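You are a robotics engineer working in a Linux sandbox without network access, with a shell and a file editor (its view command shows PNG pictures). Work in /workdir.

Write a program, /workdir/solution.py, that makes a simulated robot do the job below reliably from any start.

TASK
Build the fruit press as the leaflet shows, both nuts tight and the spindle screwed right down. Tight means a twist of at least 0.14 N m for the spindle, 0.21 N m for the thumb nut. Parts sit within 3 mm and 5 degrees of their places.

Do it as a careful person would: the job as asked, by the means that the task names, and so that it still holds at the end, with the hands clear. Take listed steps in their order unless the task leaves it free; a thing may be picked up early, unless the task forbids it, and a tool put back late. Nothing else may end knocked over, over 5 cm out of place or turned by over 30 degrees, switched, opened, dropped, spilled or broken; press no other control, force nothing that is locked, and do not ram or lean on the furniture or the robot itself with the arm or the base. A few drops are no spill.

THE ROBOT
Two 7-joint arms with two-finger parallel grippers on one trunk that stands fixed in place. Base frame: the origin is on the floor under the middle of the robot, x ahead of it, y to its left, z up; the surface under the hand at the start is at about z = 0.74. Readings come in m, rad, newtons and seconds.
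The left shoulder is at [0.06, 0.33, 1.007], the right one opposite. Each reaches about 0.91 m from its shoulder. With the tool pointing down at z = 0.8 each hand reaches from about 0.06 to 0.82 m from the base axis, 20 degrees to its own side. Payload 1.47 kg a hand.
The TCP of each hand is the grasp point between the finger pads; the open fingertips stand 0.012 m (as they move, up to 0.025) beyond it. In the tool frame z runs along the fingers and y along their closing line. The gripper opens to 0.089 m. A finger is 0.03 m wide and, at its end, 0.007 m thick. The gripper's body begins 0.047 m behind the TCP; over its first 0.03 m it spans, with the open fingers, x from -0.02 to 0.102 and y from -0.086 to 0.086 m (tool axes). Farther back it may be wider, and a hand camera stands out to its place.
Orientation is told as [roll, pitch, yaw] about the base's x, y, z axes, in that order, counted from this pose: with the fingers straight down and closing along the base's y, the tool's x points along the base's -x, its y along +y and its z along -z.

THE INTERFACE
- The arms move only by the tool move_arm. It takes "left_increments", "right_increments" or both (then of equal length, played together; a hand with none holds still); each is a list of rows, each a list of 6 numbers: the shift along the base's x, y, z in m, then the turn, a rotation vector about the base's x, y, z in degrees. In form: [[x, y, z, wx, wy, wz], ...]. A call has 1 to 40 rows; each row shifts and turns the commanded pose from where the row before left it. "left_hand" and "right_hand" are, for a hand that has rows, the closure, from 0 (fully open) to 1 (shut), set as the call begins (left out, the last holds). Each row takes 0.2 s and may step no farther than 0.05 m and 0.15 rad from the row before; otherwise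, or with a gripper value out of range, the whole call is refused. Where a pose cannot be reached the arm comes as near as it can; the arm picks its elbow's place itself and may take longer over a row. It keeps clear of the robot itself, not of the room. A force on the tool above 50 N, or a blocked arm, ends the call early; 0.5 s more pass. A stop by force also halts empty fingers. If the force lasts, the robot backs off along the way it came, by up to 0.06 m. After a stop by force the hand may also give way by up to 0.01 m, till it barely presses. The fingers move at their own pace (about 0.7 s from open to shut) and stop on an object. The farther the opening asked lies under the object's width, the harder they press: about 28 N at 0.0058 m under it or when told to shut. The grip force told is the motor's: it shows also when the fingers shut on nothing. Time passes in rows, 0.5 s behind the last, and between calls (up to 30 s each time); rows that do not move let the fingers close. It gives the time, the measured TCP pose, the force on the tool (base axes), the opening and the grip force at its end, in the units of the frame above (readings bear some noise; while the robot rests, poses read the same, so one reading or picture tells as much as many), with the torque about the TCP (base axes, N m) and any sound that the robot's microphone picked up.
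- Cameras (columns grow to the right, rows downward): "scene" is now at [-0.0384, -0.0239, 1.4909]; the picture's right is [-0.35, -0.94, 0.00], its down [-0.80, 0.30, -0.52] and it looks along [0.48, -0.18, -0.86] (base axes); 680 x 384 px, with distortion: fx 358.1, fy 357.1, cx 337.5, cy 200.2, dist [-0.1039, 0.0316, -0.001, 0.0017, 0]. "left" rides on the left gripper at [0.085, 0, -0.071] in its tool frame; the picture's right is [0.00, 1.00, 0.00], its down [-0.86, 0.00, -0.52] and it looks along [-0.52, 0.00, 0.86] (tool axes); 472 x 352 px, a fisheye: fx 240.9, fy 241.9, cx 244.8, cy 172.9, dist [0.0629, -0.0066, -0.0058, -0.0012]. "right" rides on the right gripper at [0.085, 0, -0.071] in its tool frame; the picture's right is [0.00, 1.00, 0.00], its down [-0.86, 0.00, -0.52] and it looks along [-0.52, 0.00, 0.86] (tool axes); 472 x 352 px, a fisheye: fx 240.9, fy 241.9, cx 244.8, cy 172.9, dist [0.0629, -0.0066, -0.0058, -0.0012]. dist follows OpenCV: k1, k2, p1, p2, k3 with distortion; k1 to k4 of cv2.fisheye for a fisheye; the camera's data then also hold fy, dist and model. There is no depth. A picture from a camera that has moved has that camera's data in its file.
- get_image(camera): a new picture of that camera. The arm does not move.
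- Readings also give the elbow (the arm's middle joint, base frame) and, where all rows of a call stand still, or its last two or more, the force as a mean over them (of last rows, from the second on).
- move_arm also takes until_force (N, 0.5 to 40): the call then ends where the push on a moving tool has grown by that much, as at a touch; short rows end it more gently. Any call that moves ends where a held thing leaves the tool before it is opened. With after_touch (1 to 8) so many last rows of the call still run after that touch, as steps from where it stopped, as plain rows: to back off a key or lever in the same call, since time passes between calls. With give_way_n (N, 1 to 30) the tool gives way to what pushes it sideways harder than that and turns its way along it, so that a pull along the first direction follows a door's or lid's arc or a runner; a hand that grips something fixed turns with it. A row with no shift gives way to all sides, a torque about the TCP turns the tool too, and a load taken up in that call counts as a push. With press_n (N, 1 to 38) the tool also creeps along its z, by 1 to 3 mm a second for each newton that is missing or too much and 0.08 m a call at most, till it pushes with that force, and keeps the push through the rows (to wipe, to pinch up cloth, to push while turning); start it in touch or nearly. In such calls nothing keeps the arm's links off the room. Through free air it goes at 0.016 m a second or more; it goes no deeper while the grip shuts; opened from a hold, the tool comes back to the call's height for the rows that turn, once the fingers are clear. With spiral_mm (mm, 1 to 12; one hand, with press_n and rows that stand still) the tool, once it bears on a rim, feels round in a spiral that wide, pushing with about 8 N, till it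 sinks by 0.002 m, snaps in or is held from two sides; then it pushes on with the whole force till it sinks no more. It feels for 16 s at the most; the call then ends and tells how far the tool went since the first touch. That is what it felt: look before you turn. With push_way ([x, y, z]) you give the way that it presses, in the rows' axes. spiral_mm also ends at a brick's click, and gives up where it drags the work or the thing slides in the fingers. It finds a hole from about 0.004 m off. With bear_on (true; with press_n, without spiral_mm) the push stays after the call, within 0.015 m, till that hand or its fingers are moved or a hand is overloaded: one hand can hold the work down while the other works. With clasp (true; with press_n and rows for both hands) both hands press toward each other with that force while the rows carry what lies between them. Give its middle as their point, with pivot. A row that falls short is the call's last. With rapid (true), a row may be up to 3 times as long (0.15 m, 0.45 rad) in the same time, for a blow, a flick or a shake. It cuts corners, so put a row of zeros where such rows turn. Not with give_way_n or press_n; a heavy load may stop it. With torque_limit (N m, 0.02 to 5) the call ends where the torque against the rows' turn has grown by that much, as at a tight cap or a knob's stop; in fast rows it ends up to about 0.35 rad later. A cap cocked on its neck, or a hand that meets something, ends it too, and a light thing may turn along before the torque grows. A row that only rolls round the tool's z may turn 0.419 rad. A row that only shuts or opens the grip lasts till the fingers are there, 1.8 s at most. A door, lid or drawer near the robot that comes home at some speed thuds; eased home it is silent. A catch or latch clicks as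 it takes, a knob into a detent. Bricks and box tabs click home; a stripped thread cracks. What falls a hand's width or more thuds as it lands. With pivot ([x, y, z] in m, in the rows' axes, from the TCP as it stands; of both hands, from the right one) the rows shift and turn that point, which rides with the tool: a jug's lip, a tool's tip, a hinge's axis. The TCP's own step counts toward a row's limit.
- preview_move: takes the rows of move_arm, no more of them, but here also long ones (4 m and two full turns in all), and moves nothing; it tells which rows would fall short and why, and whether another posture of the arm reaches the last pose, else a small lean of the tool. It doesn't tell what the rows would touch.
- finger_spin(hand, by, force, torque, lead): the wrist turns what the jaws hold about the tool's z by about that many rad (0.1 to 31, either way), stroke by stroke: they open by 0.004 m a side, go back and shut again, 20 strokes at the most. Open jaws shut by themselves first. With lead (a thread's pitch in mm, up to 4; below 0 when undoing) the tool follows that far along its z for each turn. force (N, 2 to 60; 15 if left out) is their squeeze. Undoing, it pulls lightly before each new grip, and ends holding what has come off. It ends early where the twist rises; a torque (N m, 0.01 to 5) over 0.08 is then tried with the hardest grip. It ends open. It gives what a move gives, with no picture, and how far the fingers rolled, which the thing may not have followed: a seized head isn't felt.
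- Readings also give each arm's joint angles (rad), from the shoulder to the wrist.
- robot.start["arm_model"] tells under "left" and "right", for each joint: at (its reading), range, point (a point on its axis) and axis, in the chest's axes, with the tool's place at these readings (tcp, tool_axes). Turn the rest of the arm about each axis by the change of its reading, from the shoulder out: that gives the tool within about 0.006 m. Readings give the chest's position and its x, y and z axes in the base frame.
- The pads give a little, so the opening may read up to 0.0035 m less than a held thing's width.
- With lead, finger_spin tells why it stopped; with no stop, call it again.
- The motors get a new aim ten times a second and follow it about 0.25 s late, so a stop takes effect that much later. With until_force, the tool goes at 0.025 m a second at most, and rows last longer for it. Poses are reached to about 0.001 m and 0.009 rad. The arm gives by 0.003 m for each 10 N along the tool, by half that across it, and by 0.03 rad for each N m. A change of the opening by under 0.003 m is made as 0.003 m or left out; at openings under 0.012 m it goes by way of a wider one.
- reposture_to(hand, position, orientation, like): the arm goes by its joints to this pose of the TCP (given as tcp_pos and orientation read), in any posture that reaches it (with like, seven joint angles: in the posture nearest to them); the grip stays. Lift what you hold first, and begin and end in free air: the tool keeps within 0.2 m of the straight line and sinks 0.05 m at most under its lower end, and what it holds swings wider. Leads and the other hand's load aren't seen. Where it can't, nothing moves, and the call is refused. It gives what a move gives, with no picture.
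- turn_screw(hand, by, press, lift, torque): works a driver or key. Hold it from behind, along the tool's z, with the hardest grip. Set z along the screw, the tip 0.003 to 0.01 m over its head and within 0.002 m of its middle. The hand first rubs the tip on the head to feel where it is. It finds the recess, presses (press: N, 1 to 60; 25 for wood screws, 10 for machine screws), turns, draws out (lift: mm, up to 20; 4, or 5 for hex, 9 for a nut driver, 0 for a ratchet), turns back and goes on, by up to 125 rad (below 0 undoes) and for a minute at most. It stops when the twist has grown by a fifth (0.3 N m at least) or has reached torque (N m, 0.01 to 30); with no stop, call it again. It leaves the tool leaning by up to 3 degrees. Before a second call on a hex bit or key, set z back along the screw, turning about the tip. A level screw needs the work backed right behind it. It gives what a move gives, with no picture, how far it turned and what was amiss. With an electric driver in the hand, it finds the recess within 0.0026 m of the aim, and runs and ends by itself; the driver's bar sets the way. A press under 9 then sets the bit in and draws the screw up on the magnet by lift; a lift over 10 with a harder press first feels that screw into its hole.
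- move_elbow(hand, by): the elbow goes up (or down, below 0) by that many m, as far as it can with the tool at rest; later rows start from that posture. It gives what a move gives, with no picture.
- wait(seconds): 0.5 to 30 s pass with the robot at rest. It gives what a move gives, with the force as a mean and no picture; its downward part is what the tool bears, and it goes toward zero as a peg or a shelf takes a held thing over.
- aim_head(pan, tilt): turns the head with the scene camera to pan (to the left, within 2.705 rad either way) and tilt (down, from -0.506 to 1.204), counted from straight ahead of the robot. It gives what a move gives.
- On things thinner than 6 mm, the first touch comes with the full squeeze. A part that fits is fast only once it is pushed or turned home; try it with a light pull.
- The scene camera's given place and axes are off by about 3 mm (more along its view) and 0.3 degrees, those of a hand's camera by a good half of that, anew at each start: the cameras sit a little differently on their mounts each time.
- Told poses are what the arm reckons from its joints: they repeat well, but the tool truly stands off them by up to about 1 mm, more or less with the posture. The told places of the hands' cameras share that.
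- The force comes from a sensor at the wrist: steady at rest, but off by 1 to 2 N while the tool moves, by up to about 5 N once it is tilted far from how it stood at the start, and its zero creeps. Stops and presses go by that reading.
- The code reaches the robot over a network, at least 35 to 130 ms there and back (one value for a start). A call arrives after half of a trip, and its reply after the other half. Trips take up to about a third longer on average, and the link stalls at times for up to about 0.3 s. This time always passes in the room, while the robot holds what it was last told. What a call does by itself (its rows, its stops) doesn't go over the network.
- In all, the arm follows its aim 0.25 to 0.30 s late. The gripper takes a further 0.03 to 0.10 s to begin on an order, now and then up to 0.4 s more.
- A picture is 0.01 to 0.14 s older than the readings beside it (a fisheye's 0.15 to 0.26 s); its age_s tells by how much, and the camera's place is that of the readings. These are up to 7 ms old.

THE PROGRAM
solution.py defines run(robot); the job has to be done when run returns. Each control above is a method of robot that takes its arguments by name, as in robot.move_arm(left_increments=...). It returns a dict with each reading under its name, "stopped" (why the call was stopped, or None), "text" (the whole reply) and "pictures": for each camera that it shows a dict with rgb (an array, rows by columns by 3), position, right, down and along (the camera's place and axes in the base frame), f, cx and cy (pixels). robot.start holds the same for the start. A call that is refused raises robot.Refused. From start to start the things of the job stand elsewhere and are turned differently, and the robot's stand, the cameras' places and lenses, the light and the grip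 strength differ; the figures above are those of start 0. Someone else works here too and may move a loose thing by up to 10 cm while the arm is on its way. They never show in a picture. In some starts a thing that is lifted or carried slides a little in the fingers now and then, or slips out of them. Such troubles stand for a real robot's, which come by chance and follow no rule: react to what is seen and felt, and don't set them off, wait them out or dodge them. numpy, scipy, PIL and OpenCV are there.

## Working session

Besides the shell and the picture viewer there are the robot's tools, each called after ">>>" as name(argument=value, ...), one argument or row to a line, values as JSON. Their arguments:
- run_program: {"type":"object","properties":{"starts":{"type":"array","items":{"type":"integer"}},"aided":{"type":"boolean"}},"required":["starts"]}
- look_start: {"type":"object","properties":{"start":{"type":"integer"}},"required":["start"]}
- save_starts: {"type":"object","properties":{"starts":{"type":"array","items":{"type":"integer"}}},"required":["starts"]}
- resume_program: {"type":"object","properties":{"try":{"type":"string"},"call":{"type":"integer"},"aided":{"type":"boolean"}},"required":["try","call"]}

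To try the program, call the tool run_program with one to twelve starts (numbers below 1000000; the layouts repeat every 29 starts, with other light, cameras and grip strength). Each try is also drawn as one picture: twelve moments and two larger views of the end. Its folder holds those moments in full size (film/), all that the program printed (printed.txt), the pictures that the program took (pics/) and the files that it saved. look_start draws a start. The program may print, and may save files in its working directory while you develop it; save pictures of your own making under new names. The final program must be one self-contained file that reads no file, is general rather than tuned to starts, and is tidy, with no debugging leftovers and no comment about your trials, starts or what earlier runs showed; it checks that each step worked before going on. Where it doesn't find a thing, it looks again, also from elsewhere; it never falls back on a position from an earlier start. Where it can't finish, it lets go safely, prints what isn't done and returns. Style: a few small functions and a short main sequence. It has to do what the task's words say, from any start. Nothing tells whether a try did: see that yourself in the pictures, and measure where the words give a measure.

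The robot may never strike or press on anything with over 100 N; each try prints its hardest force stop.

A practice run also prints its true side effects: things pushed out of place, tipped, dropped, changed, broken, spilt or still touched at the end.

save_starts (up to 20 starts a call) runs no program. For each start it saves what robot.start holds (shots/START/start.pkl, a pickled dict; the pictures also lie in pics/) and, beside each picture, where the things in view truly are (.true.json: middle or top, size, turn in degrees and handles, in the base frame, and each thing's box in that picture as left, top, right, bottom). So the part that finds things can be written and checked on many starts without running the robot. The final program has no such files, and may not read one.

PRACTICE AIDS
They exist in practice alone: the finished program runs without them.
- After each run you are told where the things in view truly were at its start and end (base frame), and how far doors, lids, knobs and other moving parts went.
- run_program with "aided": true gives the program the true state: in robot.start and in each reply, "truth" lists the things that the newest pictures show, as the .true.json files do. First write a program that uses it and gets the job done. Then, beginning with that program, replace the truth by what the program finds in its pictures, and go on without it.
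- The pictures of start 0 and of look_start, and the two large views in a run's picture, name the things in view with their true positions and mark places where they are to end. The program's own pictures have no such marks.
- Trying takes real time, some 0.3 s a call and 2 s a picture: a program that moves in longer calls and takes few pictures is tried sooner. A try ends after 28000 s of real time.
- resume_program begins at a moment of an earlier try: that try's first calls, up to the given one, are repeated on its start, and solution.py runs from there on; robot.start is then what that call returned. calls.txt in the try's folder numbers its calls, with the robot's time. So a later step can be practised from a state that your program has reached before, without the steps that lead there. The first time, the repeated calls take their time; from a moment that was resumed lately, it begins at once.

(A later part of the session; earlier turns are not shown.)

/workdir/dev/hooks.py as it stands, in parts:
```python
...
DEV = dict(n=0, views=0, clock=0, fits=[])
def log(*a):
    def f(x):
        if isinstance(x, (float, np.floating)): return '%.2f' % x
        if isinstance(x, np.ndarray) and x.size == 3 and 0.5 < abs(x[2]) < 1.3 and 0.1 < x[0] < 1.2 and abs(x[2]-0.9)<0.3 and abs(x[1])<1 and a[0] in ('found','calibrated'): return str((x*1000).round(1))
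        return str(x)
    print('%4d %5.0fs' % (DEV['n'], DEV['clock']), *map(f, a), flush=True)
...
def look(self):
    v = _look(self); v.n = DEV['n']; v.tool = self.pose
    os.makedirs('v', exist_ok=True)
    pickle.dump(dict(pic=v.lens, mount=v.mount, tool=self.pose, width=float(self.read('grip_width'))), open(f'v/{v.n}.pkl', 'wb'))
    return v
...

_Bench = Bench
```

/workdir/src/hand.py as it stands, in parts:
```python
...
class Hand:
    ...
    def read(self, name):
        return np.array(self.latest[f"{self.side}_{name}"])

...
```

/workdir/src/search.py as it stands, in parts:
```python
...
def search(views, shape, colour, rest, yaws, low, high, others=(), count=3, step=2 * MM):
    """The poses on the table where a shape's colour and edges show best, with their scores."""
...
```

>>> run_program(
  starts=[0,1,2,3],
  aided=true,
)

```text
start 0: the program crashed; ended at 1137 s after 737 calls; force stops 0; side effects: tq nut1 on the floor; picture: runs/019_start0/film.png
truly, at the start (base frame, m): stave middle [0.476, 0.187, 0.801], turned -78.0 degrees; stave middle [0.554, 0.168, 0.801], turned -78.0 degrees; stave middle [0.497, 0.087, 0.801], turned -78.0 degrees; stave middle [0.568, 0.101, 0.801], turned -78.0 degrees; stave middle [0.54, 0.234, 0.801], turned -78.0 degrees; stave middle [0.49, 0.12, 0.801], turned -78.0 degrees; stave middle [0.574, 0.068, 0.801], turned -78.0 degrees; stave middle [0.504, 0.053, 0.801], turned -78.0 degrees; stave middle [0.547, 0.201, 0.801], turned -78.0 degrees; stave middle [0.47, 0.22, 0.801], turned -78.0 degrees; stave middle [0.561, 0.135, 0.801], turned -78.0 degrees; stave middle [0.483, 0.153, 0.801], turned -78.0 degrees; black hoop middle [0.301, 0.11, 0.749], turned -82.0 degrees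; red top hoop middle [0.475, -0.402, 0.75], turned -84.0 degrees; pressing plate middle [0.332, -0.646, 0.761], turned -139.0 degrees; pressing block middle [0.476, -0.551, 0.806], turned 106.0 degrees
truly, at the end (base frame, m): stave middle [0.442, -0.167, 0.829], turned -151.0 degrees; stave middle [0.388, -0.167, 0.829], turned 150.0 degrees; stave middle [0.463, -0.147, 0.829], turned -120.0 degrees; stave middle [0.415, -0.174, 0.829], turned -1.0 degrees; stave middle [0.36, -0.12, 0.829], turned -89.0 degrees; stave middle [0.368, -0.147, 0.829], turned -59.0 degrees; stave middle [0.546, 0.014, 0.746], turned -85.0 degrees; stave middle [0.47, -0.12, 0.829], turned -91.0 degrees; stave middle [0.459, -0.089, 0.843], turned -60.0 degrees; stave middle [0.44, -0.071, 0.83], turned 150.0 degrees; stave middle [0.388, -0.073, 0.829], turned -150.0 degrees; stave middle [0.368, -0.093, 0.829], turned 60.0 degrees; black hoop middle [0.415, -0.119, 0.799], turned 180.0 degrees; red top hoop middle [0.414, -0.119, 0.884], turned 0.0 degrees; pressing plate middle [0.415, -0.12, 0.795], turned -65.0 degrees; pressing block middle [0.416, -0.12, 0.854], turned 167.0 degrees
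9 -0.04  0.16] [ 0.    0.   -0.01]
 650  1011s mouth [-1.6  0. ] [ 1.21  0.29 -0.22] [ 0.4 -0.1  0.5] [ 0.09 -0.02  0.  ]
 654  1014s in hand thumb nut 0.85 foot [-0.05 -0.25  0.18] [ 0.06 -0.03 -0.01]
 657  1018s anchor 0.63 [-0.25  0.85 -0.35] [0.   0.   0.04]
 662  1024s mouth [0.  1.6] [-0.23  0.15  1.47] [ 0.2 -0.4  0.5] [0.06 0.03 0.  ]
 666  1028s in hand thumb nut 0.84 foot [ 0.15  0.09 -0.18] [-0.1   0.07 -0.01]
 669  1032s anchor 0.65 [-0.16 -0.01  0.14] [ 0.    0.   -0.01]
 671  1035s mouth [-0.  -1.6] [ 0.17  0.98 -1.2 ] [ 1.6  2.  -1. ] [0.11 0.02 0.  ]
thumb nut: the thumb nut does not go in
 677  1049s found thumb nut 1.36+0.65 [ 248.94 -202.05  749.  ] t0 0.19+0.41 [ 373.39 -226.12  749.  ] t0
 683  1059s found thumb nut 1.31+0.47 [ 248.46 -199.95  749.  ] t0 0.21+0.38 [ 313.79 -113.84  749.  ] t0
 683  1059s PLAN thumb nut base [   0. -100.  209.] l x0 z4 lean0 c0.0 tw-5/-3 st0.49
 689  1071s hover thumb nut 0.58 [-0.01 -1.91  0.  ] [0. 0. 0.]
 695  1078s gripped 0.88 30.00 [-0.1  1.1  2.4]
 700  1085s in hand thumb nut 0.55 foot [-0.41 -0.33 -2.7 ] [ 0.6  -0.28  0.03]
 703  1089s anchor 0.66 [0.42 0.48 0.25] [0.   0.   0.12]
 705  1092s mouth [0. 0.] [-0.05 -0.26 -1.99] [-0.5  0.4  0.4] [-0.07 -0.07  0.01]
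 709  1096s in hand thumb nut 0.53 foot [-0.51 -0.02 -0.44] [-0.02  0.21 -0.01]
 712  1100s anchor 0.66 [0.75 0.4  0.23] [0.   0.   0.02]
 715  1105s mouth [0. 0.] [-0.11 -0.34 -2.61] [-0.3  0.5  0.9] [-0.05 -0.02  0.01]
 715  1105s touch [-0.11 -0.34  2.39] [-0.3  0.5  0.9] [-0.05 -0.02  0.01] 30.00
 718  1107s placed 0.14 [ 0.39 -0.11 -0.31] [0.01 0.17 0.  ]
 718  1107s SAVED thumb_nut
 728  1125s sits 0.14 [-0.79 -0.59  0.93] [0. 0. 0.]
 735  1134s gripped 0.19 0.00 [ 0.3 -1.   1.5]
Traceback (most recent call last):
  File "solution.py", line 1177, in run
    mount_nut(bench, bench.nuts[0], -1)
    ~~~~~~~~~^^^^^^^^^^^^^^^^^^^^^^^^^^
  File "solution.py", line 1106, in mount_nut
    tighten(bench, nut, NUT_GRIPS[3], 1.5 * MM, 30, 0.35)
    ~~~~~~~^^^^^^^^^^^^^^^^^^^^^^^^^^^^^^^^^^^^^^^^^^^^^^
  File "solution.py", line 1071, in tighten
    close_on(hand, tool, grip)
    ~~~~~~~~^^^^^^^^^^^^^^^^^^
  File "solution.py", line 948, in close_on
    raise Trouble("the grip has failed")
<run_path>.Trouble: the grip has failed

start 1: the program crashed; ended at 1085 s after 601 calls; force stops 0; side effects: none; picture: runs/019_start1/film.png
truly, at the start (base frame, m): stave middle [0.481, 0.161, 0.801], turned -76.0 degrees; stave middle [0.559, 0.146, 0.801], turned -76.0 degrees; stave middle [0.506, 0.063, 0.801], turned -76.0 degrees; stave middle [0.576, 0.08, 0.801], turned -76.0 degrees; stave middle [0.542, 0.212, 0.801], turned -76.0 degrees; stave middle [0.498, 0.096, 0.801], turned -76.0 degrees; stave middle [0.584, 0.047, 0.801], turned -76.0 degrees; stave middle [0.514, 0.03, 0.801], turned -76.0 degrees; stave middle [0.551, 0.179, 0.801], turned -76.0 degrees; stave middle [0.473, 0.194, 0.801], turned -76.0 degrees; stave middle [0.567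, 0.113, 0.801], turned -76.0 degrees; stave middle [0.489, 0.129, 0.801], turned -76.0 degrees; black hoop middle [0.308, 0.156, 0.749], turned -83.0 degrees; red top hoop middle [0.451, -0.412, 0.75], turned 11.0 degrees; pressing plate middle [0.393, -0.628, 0.761], turned 90.0 degrees; pressing block middle [0.53, -0.594, 0.806], turned 22.0 degrees
truly, at the end (base frame, m): stave middle [0.367, -0.143, 0.829], turned 59.0 degrees; stave middle [0.443, -0.122, 0.829], turned 150.0 degrees; stave middle [0.47, -0.17, 0.829], turned -90.0 degrees; stave middle [0.442, -0.218, 0.829], turned -150.0 degrees; stave middle [0.302, 0.037, 0.746], turned -103.0 degrees; stave middle [0.463, -0.197, 0.829], turned -120.0 degrees; stave middle [0.462, -0.142, 0.829], turned -61.0 degrees; stave middle [0.361, -0.17, 0.829], turned -90.0 degrees; stave middle [0.415, -0.225, 0.829], turned -1.0 degrees; stave middle [0.387, -0.218, 0.829], turned -31.0 degrees; stave middle [0.387, -0.123, 0.829], turned 30.0 degrees; stave middle [0.368, -0.197, 0.829], turned -60.0 degrees; black hoop middle [0.415, -0.17, 0.799], turned -180.0 degrees; red top hoop middle [0.416, -0.17, 0.877], turned 0.0 degrees; pressing plate middle [0.416, -0.17, 0.795], turned 166.0 degrees; pressing block middle [0.417, -0.17, 0.854], turned 83.0 degrees
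0.05] 30.00
 524   846s placed 0.83 [-0.46  0.6  -0.63] [-0.09 -0.09  0.01]
 524   846s SAVED thumb_nut
 532   859s sits 0.73 [-1.13  0.6  -1.55] [ 0.  0. -0.]
 539   868s gripped 0.13 30.00 [ 3.5 -1.4  0.5]
 540   932s spun 30 150.38 202.12 201.70 ['right_moment: [0.05, -0.01, 0.02]', 'fingers rolled: 20.246', 'strokes: 7']
 546   941s found thumb nut 1.41+0.95 [ 307.39 -589.1   749.  ] t0 0.28+0.37 [ 170.67 -708.81  749.  ] t0
 546   941s PLAN thumb nut base [  0. 100. 209.] r x0 z4 lean0 c0.0 tw1/-6 st0.28
 548   943s hover thumb nut 0.80 [1.12 0.91 0.  ] [0. 0. 0.]
 554   951s gripped 0.72 29.50 [-0.3 -0.5  0.2]
 559   959s in hand thumb nut 0.83 foot [-1.33  0.21  0.9 ] [ 0.15  0.12 -0.02]
 562   963s anchor 0.63 [ 0.91 -0.52 -0.11] [ 0.    0.   -0.09]
 564   966s mouth [0. 0.] [ 0.21  0.53 -0.99] [-0.1  0.3 -0.6] [0.07 0.01 0.02]
 568   970s in hand thumb nut 0.83 foot [0.1  0.22 0.02] [ 0.22 -0.08 -0.02]
 571   974s anchor 0.60 [ 0.79 -0.07  0.12] [ 0.    0.   -0.06]
 573   977s mouth [0. 0.] [-0.03  0.8  -5.6 ] [ 1.6  2.7 -0.2] [0.07 0.03 0.02]
 573   977s touch [-0.03  0.8  -0.6 ] [ 1.6  2.7 -0.2] [0.07 0.03 0.02] 29.50
 576   980s placed 0.80 [ 0.26  0.7  -1.83] [ 0.15  0.59 -0.01]
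 576   980s SAVED thumb_nut
 584   994s sits 0.62 [ 0.23  0.4  -0.48] [ 0.  0. -0.]
 590  1002s gripped 0.16 30.00 [4.5 0.5 0.2]
 591  1067s spun 30 -156.07 203.39 204.90 ['right_moment: [0.04, 0.02, 0.02]', 'fingers rolled: 19.373', 'strokes: 7']
 595  1072s found spindle 0.59+0.58 [ 263.46 -345.66  750.39] t88 0.60+0.54 [ 264.04 -345.57  750.24] t88
 601  1084s found spindle 0.62+0.68 [ 259.5  -345.84  749.41] t87 0.62+0.61 [ 263.53 -345.63  749.97] t88
Traceback (most recent call last):
  File "solution.py", line 1179, in run
    mount_spindle(bench)
    ~~~~~~~~~~~~~^^^^^^^
  File "solution.py", line 1110, in mount_spindle
    mount(bench, bench.spindle, on_base(bench, 196, 4, yaws=range(0, 180, 20)))
    ~~~~~^^^^^^^^^^^^^^^^^^^^^^^^^^^^^^^^^^^^^^^^^^^^^^^^^^^^^^^^^^^^^^^^^^^^^^
  File "solution.py", line 1092, in mount
    install(bench, [thing], seat)
    ~~~~~~~^^^^^^^^^^^^^^^^^^^^^^
  File "solution.py", line 1044, in install
    raise Trouble(f"there is no way to grip the {things[0].name}")
<run_path>.Trouble: there is no way to grip the spindle

start 2: the program crashed; ended at 419 s after 244 calls; force stops 0; side effects: tq stave4 is still touched; picture: runs/019_start2/film.png
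truly, at the start (base frame, m): stave middle [0.554, 0.143, 0.801], turned -84.0 degrees; stave middle [0.629, 0.117, 0.801], turned -84.0 degrees; stave middle [0.564, 0.042, 0.801], turned -84.0 degrees; stave middle [0.636, 0.049, 0.801], turned -84.0 degrees; stave middle [0.622, 0.184, 0.801], turned -84.0 degrees; stave middle [0.561, 0.076, 0.801], turned -84.0 degrees; stave middle [0.639, 0.015, 0.801], turned -84.0 degrees; stave middle [0.568, 0.008, 0.801], turned -84.0 degrees; stave middle [0.626, 0.151, 0.801], turned -84.0 degrees; stave middle [0.551, 0.177, 0.801], turned -84.0 degrees; stave middle [0.633, 0.083, 0.801], turned -84.0 degrees; stave middle [0.558, 0.11, 0.801], turned -84.0 degrees; black hoop middle [0.355, 0.218, 0.749], turned -123.0 degrees; red top hoop middle [0.529, -0.384, 0.75], turned -89.0 degrees; pressing plate middle [0.525, -0.627, 0.761], turned -38.0 degrees; pressing block middle [0.306, -0.527, 0.806], turned -169.0 degrees
truly, at the end (base frame, m): stave middle [0.554, 0.143, 0.801], turned -84.0 degrees; stave middle [0.438, -0.072, 0.829], turned -150.0 degrees; stave middle [0.564, 0.042, 0.801], turned -84.0 degrees; stave middle [0.465, -0.174, 0.829], turned 0.0 degrees; stave middle [0.593, 0.01, 1.023], turned -45.0 degrees; stave middle [0.561, 0.076, 0.801], turned -84.0 degrees; stave middle [0.585, -0.036, 0.746], turned 93.0 degrees; stave middle [0.568, 0.008, 0.801], turned -84.0 degrees; stave middle [0.437, -0.168, 0.829], turned 150.0 degrees; stave middle [0.551, 0.177, 0.801], turned -84.0 degrees; stave middle [0.493, -0.072, 0.829], turned -30.0 degrees; stave middle [0.558, 0.11, 0.801], turned -84.0 degrees; black hoop middle [0.355, 0.218, 0.749], turned -123.0 degrees; red top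 hoop middle [0.529, -0.384, 0.75], turned -89.0 degrees; pressing plate middle [0.466, -0.119, 0.795], turned 22.0 degrees; pressing block middle [0.466, -0.119, 0.854], turned -94.0 degrees
41   411s gripped 0.35 12.00 [-0.7 -1.1 -0.8]
stave: the right arm fell short
Traceback (most recent call last):
  File "solution.py", line 1048, in install
    put(bench, plan)
    ~~~^^^^^^^^^^^^^
  File "solution.py", line 1013, in put
    home = enter(bench, plan)
  File "solution.py", line 982, in enter
    travel(bench, hand, bench.sky(plan.goal @ hand.held, (thing, hand.held)), (thing, hand.held))
    ~~~~~~^^^^^^^^^^^^^^^^^^^^^^^^^^^^^^^^^^^^^^^^^^^^^^^^^^^^^^^^^^^^^^^^^^^^^^^^^^^^^^^^^^^^^^^
  File "solution.py", line 818, in travel
    hand.move(*rise(bench, hand, load, height), *down, pace=1 if load else 1.5, opening=opening)
    ~~~~~~~~~^^^^^^^^^^^^^^^^^^^^^^^^^^^^^^^^^^^^^^^^^^^^^^^^^^^^^^^^^^^^^^^^^^^^^^^^^^^^^^^^^^^
  File "solution.py", line 494, in move
    stopped = self.play(self.rows(poses, 0.048 * pace, 8.4 * pace) + [STILL], opening, rapid=pace > 1)
  File "solution.py", line 487, in play
    raise Trouble(f"the {self.side} arm fell short")
<run_path>.Trouble: the right arm fell short

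During handling of the above exception, another exception occurred:

Traceback (most recent call last):
  File "solution.py", line 1173, in run
    mount_staves(bench)
    ~~~~~~~~~~~~^^^^^^^
  File "solution.py", line 1100, in mount_staves
    loose.remove(install(bench, loose, on_base(bench, 34, 16, around(55, angle)[:2], [angle + 90])))
                 ~~~~~~~^^^^^^^^^^^^^^^^^^^^^^^^^^^^^^^^^^^^^^^^^^^^^^^^^^^^^^^^^^^^^^^^^^^^^^^^^^^
  File "solution.py", line 1051, in install
    recover(bench, plan)
    ~~~~~~~^^^^^^^^^^^^^
  File "solution.py", line 1028, in recover
    travel(bench, hand, bench.sky(spot, (thing, hand.held)), (thing, hand.held))
    ~~~~~~^^^^^^^^^^^^^^^^^^^^^^^^^^^^^^^^^^^^^^^^^^^^^^^^^^^^^^^^^^^^^^^^^^^^^^
  File "solution.py", line 818, in travel
    hand.move(*rise(bench, hand, load, height), *down, pace=1 if load else 1.5, opening=opening)
    ~~~~~~~~~^^^^^^^^^^^^^^^^^^^^^^^^^^^^^^^^^^^^^^^^^^^^^^^^^^^^^^^^^^^^^^^^^^^^^^^^^^^^^^^^^^^
  File "solution.py", line 494, in move
    stopped = self.play(self.rows(poses, 0.048 * pace, 8.4 * pace) + [STILL], opening, rapid=pace > 1)
  File "solution.py", line 487, in play
    raise Trouble(f"the {self.side} arm fell short")
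<run_path>.Trouble: the right arm fell short

start 3: the program crashed; ended at 321 s after 184 calls; force stops 0; side effects: tq stave4 is still touched; picture: runs/019_start3/film.png
truly, at the start (base frame, m): stave middle [0.58, 0.183, 0.801], turned -105.0 degrees; stave middle [0.64, 0.132, 0.801], turned -105.0 degrees; stave middle [0.553, 0.085, 0.801], turned -105.0 degrees; stave middle [0.623, 0.066, 0.801], turned -105.0 degrees; stave middle [0.658, 0.197, 0.801], turned -105.0 degrees; stave middle [0.562, 0.118, 0.801], turned -105.0 degrees; stave middle [0.614, 0.033, 0.801], turned -105.0 degrees; stave middle [0.544, 0.052, 0.801], turned -105.0 degrees; stave middle [0.649, 0.165, 0.801], turned -105.0 degrees; stave middle [0.589, 0.216, 0.801], turned -105.0 degrees; stave middle [0.632, 0.099, 0.801], turned -105.0 degrees; stave middle [0.571, 0.151, 0.801], turned -105.0 degrees; black hoop middle [0.393, 0.116, 0.749], turned -75.0 degrees; red top hoop middle [0.609, -0.37, 0.75], turned 133.0 degrees; pressing plate middle [0.385, -0.529, 0.761], turned 82.0 degrees; pressing block middle [0.66, -0.64, 0.806], turned 135.0 degrees
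truly, at the end (base frame, m): stave middle [0.58, 0.183, 0.801], turned -105.0 degrees; stave middle [0.64, 0.132, 0.801], turned -105.0 degrees; stave middle [0.553, 0.085, 0.801], turned -105.0 degrees; stave middle [0.623, 0.066, 0.801], turned -105.0 degrees; stave middle [0.342, -0.18, 0.905], turned 0.0 degrees; stave middle [0.562, 0.118, 0.801], turned -105.0 degrees; stave middle [0.614, 0.033, 0.801], turned -105.0 degrees; stave middle [0.544, 0.052, 0.801], turned -105.0 degrees; stave middle [0.649, 0.165, 0.801], turned -105.0 degrees; stave middle [0.589, 0.216, 0.801], turned -105.0 degrees; stave middle [0.632, 0.099, 0.801], turned -105.0 degrees; stave middle [0.571, 0.151, 0.801], turned -105.0 degrees; black hoop middle [0.393, 0.116, 0.749], turned -75.0 degrees; red top hoop middle [0.609, -0.37, 0.75], turned 133.0 degrees; pressing plate middle [0.516, -0.17, 0.795], turned 126.0 degrees; pressing block middle [0.516, -0.17, 0.854], turned -180.0 degrees
s mouth [0. 0.] [ 0.58 -0.27 -1.37] [-0.5 -3.2  1.4] [ 0.33 -0.03  0.36]
 140   262s in hand stave 0.90 foot [ 0.25 -0.04  0.13] [ 0.12 -0.01 -0.06]
 143   266s anchor 0.70 [-0.53 -0.56  1.91] [0.   0.   0.09]
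 148   272s mouth [1.6 0. ] [-0.79 -0.34 -1.33] [-0.9 -3.5  1.2] [0.31 0.01 0.36]
 152   276s in hand stave 0.88 foot [-0.23 -0.   -0.12] [-0.03  0.04  0.05]
 155   280s anchor 0.69 [-0.4  -0.39  1.74] [0.   0.   0.09]
 160   286s mouth [-1.6  0. ] [ 0.14 -0.56 -1.27] [-0.4 -3.3  1.3] [0.3  0.05 0.33]
 164   290s in hand stave 0.88 foot [ 0.16 -0.02  0.03] [ 0.   -0.04  0.15]
 167   294s anchor 0.69 [-0.41 -0.51  2.01] [0.   0.   0.09]
 170   298s mouth [0.  1.6] [-0.07 -0.32 -1.62] [-1.1 -3.4  1.3] [ 0.32 -0.02  0.35]
 174   302s in hand stave 0.87 foot [0.01 0.08 0.28] [-0.   -0.02  0.28]
 177   306s anchor 0.67 [-0.23 -0.25  1.4 ] [0.  0.  0.1]
 182   312s mouth [-0.  -1.6] [ 0.03 -0.39 -0.74] [-0.8 -3.5  1.3] [0.34 0.   0.37]
stave: the stave does not go in
Traceback (most recent call last):
  File "solution.py", line 1048, in install
    put(bench, plan)
    ~~~^^^^^^^^^^^^^
  File "solution.py", line 1013, in put
    home = enter(bench, plan)
  File "solution.py", line 1000, in enter
    raise Trouble(f"the {thing.name} does not go in")
<run_path>.Trouble: the stave does not go in

During handling of the above exception, another exception occurred:

Traceback (most recent call last):
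  File "solution.py", line 1173, in run
    mount_staves(bench)
    ~~~~~~~~~~~~^^^^^^^
  File "solution.py", line 1100, in mount_staves
    loose.remove(install(bench, loose, on_base(bench, 34, 16, around(55, angle)[:2], [angle + 90])))
                 ~~~~~~~^^^^^^^^^^^^^^^^^^^^^^^^^^^^^^^^^^^^^^^^^^^^^^^^^^^^^^^^^^^^^^^^^^^^^^^^^^^
  File "solution.py", line 1051, in install
    recover(bench, plan)
    ~~~~~~~^^^^^^^^^^^^^
  File "solution.py", line 1029, in recover
    hand.creep(shifted(spot, z=-3 * MM), 6)
    ~~~~~~~~~~^^^^^^^^^^^^^^^^^^^^^^^^^^^^^
  File "solution.py", line 507, in creep
    self.play(self.rows([pose], step, 2), until_force=force)
    ~~~~~~~~~^^^^^^^^^^^^^^^^^^^^^^^^^^^^^^^^^^^^^^^^^^^^^^^
  File "solution.py", line 487, in play
    raise Trouble(f"the {self.side} arm fell short")
<run_path>.Trouble: the left arm fell short
```

```bash
cd /workdir && python - <<'E'
p='dev/hooks.py'; s=open(p).read()
s=s.replace("_Bench = Bench\n","")
s=s.replace("def log(*a):","""def print(*a, flush=False):
    with open('log.txt', 'a') as f: f.write(' '.join(map(str, a)) + '\\n')
def log(*a):""")
open(p,'w').write(s)
open('dev/tail.py','w').write('''

_run = run
def run(robot):
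    try: _run(robot)
    except BaseException as e:
        print(traceback.format_exc()); sys.stdout.write('CRASH %r\\n' % e)
''')
E
cat > dev/build.sh <<'E'
cd /workdir; cat src/geometry.py src/parts.py src/vision.py src/search.py src/hand.py src/plan.py src/look.py src/steps.py dev/hooks.py ${1:-src/main.py} dev/tail.py > solution.py; python -c "import ast;ast.parse(open('solution.py').read())"
E
cut -c1-150 runs/019_start0/printed.txt | head -150
```

```text
  16    24s found base 0.79+0.71 [ 401.63 -120.18  847.  ] t0 0.41+0.34 [ 423.52 -122.82  847.  ] t0
  30    47s calibrated right 0.77 [-0.94  0.75  1.31] [-0.24  0.2  -0.2 ] [ 413.4 -120.9  739.9] [0.   0.   0.17]
  30    47s found rack 0.60+0.59 [519.35 142.89 748.5 ] t0 0.47+0.45 [512.65 175.94 748.5 ] t0
  30    47s found black hoop 0.91+0.68 [299.21 108.08 750.  ] t0 0.69+0.53 [ 472.33 -402.92  750.  ] t0
  30    47s found red hoop 1.12+0.70 [ 473.2  -403.26  750.  ] t0 0.41+0.34 [ 489.91 -403.32  750.  ] t0
  30    47s found crossbar 1.14+0.83 [ 249.54 -137.35  748.  ] t0 0.84+0.52 [ 254.8  -155.51  748.  ] t0
  30    47s found block 1.21+0.68 [ 473.68 -551.71  805.  ] t0 0.51+0.54 [ 560.05 -865.71  762.64] t90
  30    47s found plate 0.89+0.59 [ 328.33 -647.06  761.  ] t0 0.46+0.29 [ 338.57 -353.35  761.  ] t0
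  30    47s found holder 1.21+0.80 [ 336.75 -358.35  755.  ] t0 0.47+0.38 [ 346.51 -376.76  755.  ] t0
  30    47s found thumb nut 1.35+0.80 [ 352.24 -511.99  749.  ] t0 1.31+0.79 [ 350.52 -439.56  749.  ] t0
  30    47s found thumb nut 1.31+0.79 [ 350.52 -439.56  749.  ] t0 0.42+0.44 [ 696.53 -809.42  749.  ] t0
  30    47s found spindle 0.52+0.64 [ 258.12 -345.04  750.27] t84 0.48+0.61 [ 257.65 -344.46  749.02] t86
  30    47s SAVED survey
  32    82s found plate 0.95+0.54 [ 328.49 -645.23  761.  ] t0 0.27+0.26 [ 338.57 -669.27  761.  ] t0
  32    82s PLAN plate base [ 0.  0. 34.] r x0 z17 lean0 c0.0 tw5/-0 st0.34
  34    88s hover plate 0.71 [ 1.45 -0.52  0.  ] [0. 0. 0.]
  40    95s gripped 0.52 24.00 [-0.2 -0.4  0. ]
  45   104s in hand plate 0.60 foot [-0.61  0.32 -0.18] [-0.47  0.65 -0.09]
  48   108s anchor 0.75 [0.41 0.14 0.48] [0.   0.   0.09]
  50   111s mouth [0. 0.] [ 0.07 -0.25 -7.83] [-0.1  0.  -0.9] [ 0.   -0.01  0.  ]
  51   113s touch [ 0.77  0.35 -0.13] [-0.2 -0.2  0. ] [ 0.03 -0.04 -0.01] 24.00
  54   115s placed 0.78 [ 0.5   0.18 -0.95] [-0.53  1.07 -0.04]
  54   115s SAVED plate
  56   119s found block 1.44+0.77 [ 473.57 -551.26  805.  ] t0 0.49+0.39 [ 409.43 -706.06  760.79] t91
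  56   119s PLAN block base [ 0.  0. 48.] r x0 z100 lean0 c0.0 tw-2/-0 st0.41
  58   122s hover block 0.78 [-0.61  0.24  0.  ] [0. 0. 0.]
  64   130s gripped 0.62 44.70 [ 0.1  0.2 -0.1]
  69   138s in hand block 0.76 foot [ 0.72  1.48 -0.79] [ 0.41 -0.48 -0.03]
  72   142s anchor 0.73 [0.14 0.2  0.19] [0.   0.   0.01]
  77   148s mouth [0. 0.] [ 0.42  0.42 -8.57] [-0.1 -0.1 -1.6] [ 0.01 -0.02  0.  ]
  78   151s touch [-0.88  0.02 -0.67] [ 0.1 -0.6  3.5] [0.09 0.1  0.  ] 44.70
  81   153s placed 0.70 [-0.13 -0.35 -0.83] [0.06 0.06 0.  ]
  81   153s SAVED block
  83   157s found rack 0.59+0.62 [520.9  142.58 748.5 ] t0 0.46+0.50 [527.85 109.36 748.5 ] t0
  89   168s found rack 0.59+0.62 [520.77 142.81 748.5 ] t0 0.45+0.50 [513.76 176.15 748.5 ] t0
  89   168s PLAN stave base [ 0. 55. 34.] r x2 z85 lean-45 c2.0 tw82/-60 st0.52
  93   185s hover rack 0.71 [-0.18 -0.65  0.  ] [ 0.   0.  -0.1]
  99   192s gripped 0.21 12.00 [ 0.3 -0.5 -0.3]
 104   202s in hand stave 0.89 foot [ 0.77 -0.05  0.21] [ 0.04 -1.01 -0.29]
 107   206s anchor 0.72 [-0.38 -0.49 -0.32] [ 0.    0.   -0.19]
 112   212s mouth [0. 0.] [-0.4  -0.19 -0.86] [ 0.3 -0.6  0.5] [0.06 0.   0.06]
 116   216s in hand stave 0.85 foot [ 0.57 -0.01 -0.32] [-0.   -0.28 -0.28]
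 119   220s anchor 0.71 [-0.61 -0.52 -0.38] [ 0.    0.   -0.17]
 124   226s mouth [0. 0.] [ 0.37 -0.39 -1.09] [ 0.6 -0.7  0.4] [0.03 0.02 0.04]
 128   229s in hand stave 0.89 foot [0.7  0.04 0.24] [-0.1  -0.49 -0.06]
 131   233s anchor 0.73 [-0.14 -1.08 -0.72] [ 0.    0.   -0.13]
 136   239s mouth [1.6 0. ] [ 0.36  0.13 -2.14] [ 0.2 -0.2 -0.5] [0.08 0.05 0.05]
 140   243s in hand stave 0.91 foot [-0.04  0.01 -3.82] [0.2  0.14 0.39]
 143   247s anchor 0.68 [-0.6  -0.57 -0.78] [ 0.    0.   -0.15]
 148   253s mouth [-1.6  0. ] [-0.36 -0.48 -2.17] [ 0.4 -0.3  0.7] [0.   0.05 0.02]
 152   257s in hand stave 0.89 foot [-0.61  0.06 -0.24] [-0.02  0.11  0.26]
 155   261s anchor 0.72 [-0.54 -0.79 -0.14] [ 0.    0.   -0.13]
 160   267s mouth [0.  1.6] [ 0.41  0.28 -3.12] [ 0.6 -0.2  0.6] [0.01 0.09 0.01]
 161   268s touch [ 0.61  0.08 12.78] [ 0.2 -0.4  1. ] [-0.02  0.08  0.01] 12.00
 164   270s placed 0.37 [ 0.25 -0.17 -0.77] [-0.06  0.12  0.13]
 164   270s PLAN stave base [ -0. -55.  34.] r x-2 z85 lean45 c2.0 tw-101/-24 st0.52
 168   280s hover rack 0.57 [-0.52  0.42  0.  ] [0.   0.   0.05]
 174   287s gripped 0.92 12.00 [ 0.5 -0.5 -0.1]
 179   296s in hand stave 0.71 foot [-0.23  1.22  1.1 ] [ 0.86 -0.07 -0.19]
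 182   300s anchor 0.72 [0.68 0.04 0.13] [0.   0.   0.18]
 184   303s mouth [0. 0.] [ 0.62  0.14 -6.74] [ 0.7  0.1 -0.2] [ 0.05 -0.03 -0.03]
 185   305s touch [0.72 0.14 0.26] [0.4 0.2 0.1] [ 0.03  0.   -0.02] 12.00
 188   308s placed 0.77 [0.5  0.13 0.01] [ 0.18  0.05 -0.19]
 188   308s PLAN stave base [27.5  47.63 34.  ] r x4 z99 lean0 c1.7 tw48/-63 st0.62
 190   316s hover rack 0.60 [0.92 0.33 0.  ] [ 0.    0.   -0.18]
 196   323s gripped 0.19 12.00 [ 0.3 -0.3  0. ]
 201   332s in hand stave 0.77 foot [-1.88 -1.43 -0.9 ] [-0.3  -0.01  0.02]
 204   336s anchor 0.76 [ 0.4  -0.08  0.43] [ 0.    0.   -0.04]
 209   343s mouth [0. 0.] [ 0.03 -0.16 -7.49] [ 0.1 -0.2  0.2] [0.   0.09 0.  ]
 210   344s touch [ 1.23  0.34 -0.39] [-0.2 -1.   5.4] [-0.06  0.13 -0.02] 12.00
 213   347s placed 0.77 [-0.28  0.23 -0.47] [-0.04 -0.08  0.26]
 213   347s PLAN stave base [-27.5   47.63  34.  ] r x-4 z99 lean0 c1.7 tw59/-8 st0.61
 215   356s hover rack 0.68 [-0.39 -0.24  0.  ] [0.   0.   0.08]
 221   363s gripped 1.15 12.00 [ 0.1 -0.1  0.2]
 226   370s in hand stave 0.74 foot [-0.73 -1.04  0.48] [-1.06 -0.19  0.02]
 229   374s anchor 0.65 [ 0.41 -0.27 -0.1 ] [ 0.    0.   -0.07]
 234   381s mouth [0. 0.] [ 0.15  0.48 -6.09] [ 0.  -0.4  0.2] [ 0.06 -0.01 -0.01]
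 235   383s touch [ 0.45  0.78 -0.79] [ 0.2 -0.3  0.1] [ 0.04  0.03 -0.01] 12.00
 238   385s placed 0.79 [ 0.92 -0.85 -0.47] [-0.56 -0.27  0.42]
 238   385s PLAN stave base [-27.5  -47.63  34.  ] r x-1 z92 lean-30 c2.3 tw67/-70 st0.56
 240   394s hover rack 0.64 [ 0.19 -0.04  0.  ] [0.   0.   0.13]
 245   400s gripped 1.36 12.00 [ 0.2 -0.4  0.3]
 250   410s in hand stave 0.79 foot [-1.48 -1.6  -2.16] [-0.53  0.07 -0.21]
 253   415s anchor 0.69 [-0.58  0.36 -0.37] [ 0.    0.   -0.19]
 257   420s mouth [0. 0.] [ 0.13  0.24 -7.41] [ 0.3 -0.6  0. ] [0.04 0.02 0.02]
 258   422s touch [ 0.33  0.64 -3.41] [ 0.2 -0.7  0.7] [0.01 0.05 0.02] 12.00
 261   424s placed 0.73 [ 0.97  0.47 -0.28] [ 0.13 -0.62 -0.3 ]
 261   424s PLAN stave base [ 27.5  -47.63  34.  ] r x4 z99 lean0 c1.7 tw50/7 st0.60
 265   434s hover rack 0.57 [-1.51  1.05  0.  ] [0.   0.   0.17]
 268   438s gripped 0.74 12.00 [ 0.2 -0.3  0.5]
 273   446s in hand stave 0.64 foot [-3.61 -1.52 -3.16] [-1.18  1.49 -0.26]
 276   450s anchor 0.75 [-0.17 -0.17 -0.28] [ 0.    0.   -0.03]
 281   456s mouth [0. 0.] [ 0.43  0.39 -6.3 ] [-0.6 -0.6  0.9] [-0.01  0.08 -0.01]
 282   458s touch [ 0.53  0.09 -3.  ] [-0.6 -0.7  2.9] [0.   0.06 0.  ] 12.00
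 285   460s placed 0.84 [-0.06  0.29  0.44] [-0.23  0.16 -0.31]
 285   460s PLAN stave base [47.63 27.5  34.  ] r x-1 z92 lean-30 c2.3 tw64/98 st0.58
 287   468s hover rack 0.61 [ 0.76 -1.28  0.  ] [ 0.    0.   -0.09]
 290   472s gripped 1.45 12.00 [ 0.  -0.5  0.2]
 295   480s in hand stave 0.86 foot [ 5.29  0.9  -2.66] [-0.15 -2.91 -0.01]
 298   484s anchor 0.68 [ 0.39  0.08 -0.21] [ 0.    0.   -0.09]
 303   491s mouth [0. 0.] [ 0.37  0.09 -3.58] [ 0.1 -0.4  0.8] [-0.01 -0.03 -0.01]
 304   492s touch [ 0.17  0.09 12.22] [ 0.5 -0.4  0.5] [0.03 0.   0.  ] 12.00
 307   494s placed 0.29 [0.4  0.23 0.9 ] [-0.    0.41 -0.76]
 307   494s PLAN stave base [-47.63  27.5   34.  ] r x-1 z92 lean-30 c2.3 tw62/31 st0.59
 309   502s hover rack 0.55 [ 0.24 -0.07  0.  ] [ 0.    0.   -0.32]
 312   507s gripped 0.39 12.00 [ 0.2 -0.3  0.2]
 317   514s in hand stave 0.84 foot [-11.98   0.87  -2.79] [-0.26  6.12  0.15]
 323   522s in hand stave 0.39 foot [29.51  2.48  7.42] [  1.63 -14.83   0.4 ]
 327   525s in hand stave 0.14 foot [-0.37 -0.76  1.01] [-0.15  0.2   0.69]
 331   528s in hand stave 0.13 foot [ 0.15 -0.67  0.93] [-0.13  0.03  0.53]
 335   531s in hand stave 0.15 foot [-0.68 -0.41  0.38] [-0.11  0.33  0.87]
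 339   534s in hand stave 0.15 foot [-0.17 -0.58  0.71] [-0.13  0.15  0.78]
stave: the stave does not go in
 346   554s found stave 1.00+0.71 [ 521.93 -288.39  746.36] t90 0.67+0.52 [ 518.2  -306.78  745.82] t90
 352   565s found stave 1.08+0.70 [ 522.09 -288.12  747.43] t90 0.70+0.55 [ 518.34 -306.8   747.09] t91
 352   565s PLAN stave base [-47.63  27.5   34.  ] r x-4 z99 lean0 c1.7 tw-128/23 st0.58
 354   577s hover rack 0.54 [-0.68  0.7   0.  ] [0.   0.   0.38]
 360   584s gripped 0.23 12.00 [-0.2 -0.3  0.7]
 365   594s in hand stave 0.76 foot [-0.67  3.6  -0.94] [ 1.24 -0.33  0.91]
 368   598s anchor 0.71 [ 0.09 -0.03 -0.13] [0.   0.   0.19]
 373   604s mouth [0. 0.] [ 0.11  0.53 -6.34] [0.4 0.  0.5] [0.07 0.01 0.  ]
 374   606s touch [ 0.41  0.53 -1.14] [-1.3 -0.7  7. ] [-0.04  0.15  0.  ] 12.00
 377   608s placed 0.75 [ 2.27 -2.01 -0.32] [-1.21 -1.11  0.11]
 377   608s PLAN stave base [-47.63 -27.5   34.  ] r x4 z99 lean0 c1.7 tw55/89 st0.56
 379   616s hover rack 0.55 [ 0.55 -0.22  0.  ] [ 0.    0.   -0.35]
 385   623s gripped 0.39 12.00 [ 0.1 -0.4  0.6]
 390   630s in hand stave 0.78 foot [ 1.1  -0.97 -1.85] [-1.19 -0.86  0.2 ]
 393   635s anchor 0.71 [0.44 0.2  0.6 ] [ 0.   0.  -0.2]
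 398   641s mouth [0. 0.] [-0.1  -0.31 -6.75] [0.5 0.3 0.9] [0.2  0.03 0.01]
 399   643s touch [ 0.4   0.39 -2.45] [-0.2 -0.5  5. ] [-0.01  0.07 -0.01] 12.00
 402   646s placed 0.73 [-0.12 -0.06  0.16] [-0.22 -0.22 -0.11]
 402   646s PLAN stave base [ 47.63 -27.5   34.  ] r x4 z99 lean0 c1.7 tw58/35 st0.54
 404   654s hover rack 0.55 [0.02 0.11 0.  ] [0.   0.   0.14]
 410   661s gripped 0.67 12.00 [ 0.1 -0.3  0.4]
 415   668s in hand stave 0.76 foot [-0.49  0.28 -0.93] [-0.66 -0.41  0.49]
 418   672s anchor 0.67 [ 0.24  0.01 -0.18] [0.   0.   0.07]
 420   676s mouth [0. 0.] [-0.44  0.18 -7.47] [ 0.4 -0.3  0.5] [ 0.05  0.05 -0.01]
 421   677s touch [ 0.06  0.48 -0.17] [-1.5 -1.4  6.5] [-0.05  0.22  0.02] 12.00
 424   680s placed 0.81 [ 0.64  0.63 -1.18] [ 0.81 -0.38 -0.19]
 424   680s PLAN stave base [55.  0. 34.] r x0 z99 lean0 c1.7 tw61/63 st0.52
 426   687s hover rack 0.56 [0.39 0.21 0.  ] [ 0.   0.  -0.2]
 431   693s gripped 1.03 12.00 [ 0.5 -0.3  0.7]
 436   699s in hand stave 0.78 foot [-0.36  0.   -0.37] [-0.8  -0.01  0.82]
 439   703s anchor 0.73 [-0.28 -0.31 -0.16] [ 0.    0.   -0.11]
 443   709s mouth [0. 0.] [ 0.17 -0.25 -6.37] [ 0.7 -0.3  0.6] [ 0.05  0.02 -0.01]
 444   710s touch [ 0.57 -0.05 -1.37] [-0.1 -0.7  6. ] [ 0.06  0.06 -0.01] 12.00
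 447   714s placed 0.76 [-0.55  0.03 -0.52] [ 0.24  0.17 -0.46]
 447   714s PLAN stave rack [-85.  36.   6.] l x-0 z80 lean45 c6.0 tw-77/43 st0.57
 463   745s calibrated left 0.70 [-0.18  0.99  1.77] [-0.01  0.22  0.07] [ 414.1 -120.2  739.6] [ 0.    0.   -0.04]
 465   751s hover stave 0.73 [1.6  1.13 0.  ] [-0.   -0.   -0.16]
```

```bash
cd /workdir && cut -c1-150 runs/019_start0/printed.txt | sed -n 151,262p
```

```text
 471   758s gripped 0.64 22.50 [-0.3  0.4  0. ]
 476   768s in hand stave 0.74 foot [ 0.13  6.26 -0.88] [ 3.35  0.19 -0.24]
 479   773s anchor 0.58 [-1.57  1.03  1.68] [0.   0.   0.46]
 482   777s mouth [0. 0.] [-0.28  0.28 -7.3 ] [ 0.   0.6 -0.4] [-0.05  0.    0.06]
 483   779s touch [ 0.02 -0.42 -1.8 ] [-0.7  1.3  4.7] [-0.01  0.14  0.02] 21.90
 486   781s placed 0.85 [-1.88  1.26 -0.32] [-0.05  0.62 -0.05]
 486   781s PLAN stave base [-55.   0.  34.] l x0 z99 lean0 c1.7 tw-46/-33 st0.46
 488   790s hover rack 0.59 [-0.21  1.45  0.  ] [0.   0.   0.09]
 494   797s gripped 0.51 12.00 [-0.1  0.5  0. ]
 499   804s in hand stave 0.75 foot [-1.09 -0.12 -2.41] [0.28 0.08 0.01]
 502   809s anchor 0.65 [ 0.74  0.86 -0.38] [ 0.  0. -0.]
 507   815s mouth [0. 0.] [ 0.17  0.6  -6.79] [-0.2  0.2 -0.1] [-0.05 -0.02  0.  ]
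 508   817s touch [0.67 0.5  2.71] [0.5 0.4 0.2] [-0.11 -0.12  0.  ] 12.00
 511   820s placed 0.75 [ 0.62  0.84 -0.44] [-0.1  -0.17 -0.13]
 511   820s SAVED staves
 517   830s found black hoop 0.98+0.73 [300.02 109.52 750.  ] t0 0.30+0.31 [319.66 112.37 750.  ] t0
 517   830s PLAN black hoop base [ 0.  0. 50.] r x82 z2 lean10 c0.3 tw30/-24 st0.53
 519   834s hover black hoop 0.75 [ 0.34 -0.16  0.  ] [ 0.    0.   -0.47]
 525   842s gripped 0.50 14.10 [ 0.3 -0.4  0.9]
 530   850s in hand black hoop 0.66 foot [-1.36 -0.97 -0.35] [-0.35 -0.65  0.29]
 533   854s anchor 0.76 [0.56 0.32 0.86] [0.   0.   0.07]
 538   860s mouth [0. 0.] [ 0.26  0.13 -8.14] [-0.1 -0.3 -0.7] [ 0.05 -0.18 -0.01]
 539   867s touch [ 0.56  0.33 -0.44] [-0.2 -0.4  0.9] [ 0.05 -0.11  0.  ] 14.10
 542   869s placed 0.73 [ 0.73  1.37 -0.87] [ 0.27 -1.11 -0.16]
 542   869s SAVED black_hoop
 544   873s found red hoop 1.19+0.73 [ 473.1  -402.86  750.  ] t0 0.36+0.27 [ 480.86 -417.4   750.  ] t0
 544   873s PLAN red hoop base [  0.   0. 126.] r x-49 z9 lean0 c0.0 tw-20/22 st0.36
 546   877s hover red hoop 0.72 [-0.01  0.34  0.  ] [ 0.    0.   -0.54]
 552   884s gripped 0.71 18.00 [ 0.3 -0.6  0.5]
 557   892s in hand red hoop 0.61 foot [-1.56 -2.12 -7.52] [-1.11  0.86 -2.21]
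 560   896s anchor 0.61 [ 0.32  0.43 -0.11] [0.   0.   0.29]
 562   900s mouth [0. 0.] [ 0.21 -0.29 -6.48] [-0.1 -0.1  0.3] [ 0.11 -0.04  0.03]
 563   902s touch [ 1.01 -0.59  0.32] [ 0.  -0.1 -0.7] [0.12 0.04 0.01] 17.70
 566   904s placed 0.37 [-1.09  1.9   1.38] [ 0.42  0.25 -0.3 ]
 566   904s SAVED red_hoop
 568   907s found crossbar 1.07+0.86 [ 250.02 -137.52  748.  ] t0 0.79+0.52 [ 255.55 -156.34  748.  ] t0
 568   907s PLAN crossbar base [  0.   0. 184.] r x0 z3 lean15 c0.1 tw51/58 st0.24
 570   911s hover crossbar 0.80 [0.02 1.77 0.  ] [0.   0.   0.02]
 576   918s gripped 0.61 32.10 [-0.2 -1.7  3.3]
 581   925s in hand crossbar 0.80 foot [-1.07  1.55 -0.65] [0.48 0.09 0.12]
 584   929s anchor 0.69 [0.29 0.54 0.05] [0. 0. 0.]
 588   934s mouth [0. 0.] [ 0.27 -0.44 -6.66] [ 0.2 -0.3 -2.4] [ 0.09  0.03 -0.01]
 589   938s touch [-0.03 -0.04  0.04] [ 0.  -0.3 -1.8] [ 0.01  0.07 -0.06] 32.10
 592   940s placed 0.90 [ 0.54  0.27 -0.34] [-0.24  0.01  0.12]
 592   940s SAVED crossbar
 594   944s found thumb nut 1.40+0.98 [ 352.81 -512.16  749.  ] t0 0.26+0.85 [ 350.68 -439.31  749.  ] t0
 594   944s PLAN thumb nut base [   0. -100.  209.] r x0 z4 lean0 c0.0 tw2/-2 st0.27
 596   946s hover thumb nut 0.85 [1.29 0.93 0.  ] [0. 0. 0.]
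 602   954s gripped 0.70 29.70 [ 0.4 -0.4  0.5]
 607   961s in hand thumb nut 0.87 foot [0.23 0.4  0.54] [-0.38 -0.68 -0.02]
 610   965s anchor 0.64 [-1.3   0.37 -0.23] [0.   0.   0.15]
 615   971s mouth [0. 0.] [ 0.72  0.25 -0.87] [ 1.2 -0.8  0.5] [ 0.04 -0.01  0.  ]
 619   975s in hand thumb nut 0.89 foot [0.23 0.06 0.59] [ 0.07 -0.71 -0.01]
 622   979s anchor 0.67 [1.14 0.55 0.47] [0.   0.   0.07]
 627   985s mouth [0. 0.] [-0.09 -0.04 -0.88] [-0.4 -0.4  0.4] [0.04 0.05 0.  ]
 631   988s in hand thumb nut 0.88 foot [ 0.44 -0.18 -0.24] [ 0.21 -0.01 -0.01]
 634   992s anchor 0.66 [ 0.03  0.78 -0.17] [0.   0.   0.08]
 639   998s mouth [1.6 0. ] [-0.54 -0.15 -1.08] [ 0.3 -0.4 -0.1] [0.06 0.04 0.  ]
 643  1002s in hand thumb nut 0.85 foot [-0.29  0.   -0.11] [ 0.09 -0.09  0.  ]
 646  1006s anchor 0.63 [-0.19 -0.04  0.16] [ 0.    0.   -0.01]
 650  1011s mouth [-1.6  0. ] [ 1.21  0.29 -0.22] [ 0.4 -0.1  0.5] [ 0.09 -0.02  0.  ]
 654  1014s in hand thumb nut 0.85 foot [-0.05 -0.25  0.18] [ 0.06 -0.03 -0.01]
 657  1018s anchor 0.63 [-0.25  0.85 -0.35] [0.   0.   0.04]
 662  1024s mouth [0.  1.6] [-0.23  0.15  1.47] [ 0.2 -0.4  0.5] [0.06 0.03 0.  ]
 666  1028s in hand thumb nut 0.84 foot [ 0.15  0.09 -0.18] [-0.1   0.07 -0.01]
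 669  1032s anchor 0.65 [-0.16 -0.01  0.14] [ 0.    0.   -0.01]
 671  1035s mouth [-0.  -1.6] [ 0.17  0.98 -1.2 ] [ 1.6  2.  -1. ] [0.11 0.02 0.  ]
thumb nut: the thumb nut does not go in
 677  1049s found thumb nut 1.36+0.65 [ 248.94 -202.05  749.  ] t0 0.19+0.41 [ 373.39 -226.12  749.  ] t0
 683  1059s found thumb nut 1.31+0.47 [ 248.46 -199.95  749.  ] t0 0.21+0.38 [ 313.79 -113.84  749.  ] t0
 683  1059s PLAN thumb nut base [   0. -100.  209.] l x0 z4 lean0 c0.0 tw-5/-3 st0.49
 689  1071s hover thumb nut 0.58 [-0.01 -1.91  0.  ] [0. 0. 0.]
 695  1078s gripped 0.88 30.00 [-0.1  1.1  2.4]
 700  1085s in hand thumb nut 0.55 foot [-0.41 -0.33 -2.7 ] [ 0.6  -0.28  0.03]
 703  1089s anchor 0.66 [0.42 0.48 0.25] [0.   0.   0.12]
 705  1092s mouth [0. 0.] [-0.05 -0.26 -1.99] [-0.5  0.4  0.4] [-0.07 -0.07  0.01]
 709  1096s in hand thumb nut 0.53 foot [-0.51 -0.02 -0.44] [-0.02  0.21 -0.01]
 712  1100s anchor 0.66 [0.75 0.4  0.23] [0.   0.   0.02]
 715  1105s mouth [0. 0.] [-0.11 -0.34 -2.61] [-0.3  0.5  0.9] [-0.05 -0.02  0.01]
 715  1105s touch [-0.11 -0.34  2.39] [-0.3  0.5  0.9] [-0.05 -0.02  0.01] 30.00
 718  1107s placed 0.14 [ 0.39 -0.11 -0.31] [0.01 0.17 0.  ]
 718  1107s SAVED thumb_nut
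 728  1125s sits 0.14 [-0.79 -0.59  0.93] [0. 0. 0.]
 735  1134s gripped 0.19 0.00 [ 0.3 -1.   1.5]
Traceback (most recent call last):
  File "solution.py", line 1177, in run
    mount_nut(bench, bench.nuts[0], -1)
    ~~~~~~~~~^^^^^^^^^^^^^^^^^^^^^^^^^^
  File "solution.py", line 1106, in mount_nut
    tighten(bench, nut, NUT_GRIPS[3], 1.5 * MM, 30, 0.35)
    ~~~~~~~^^^^^^^^^^^^^^^^^^^^^^^^^^^^^^^^^^^^^^^^^^^^^^
  File "solution.py", line 1071, in tighten
    close_on(hand, tool, grip)
    ~~~~~~~~^^^^^^^^^^^^^^^^^^
  File "solution.py", line 948, in close_on
    raise Trouble("the grip has failed")
<run_path>.Trouble: the grip has failed
```

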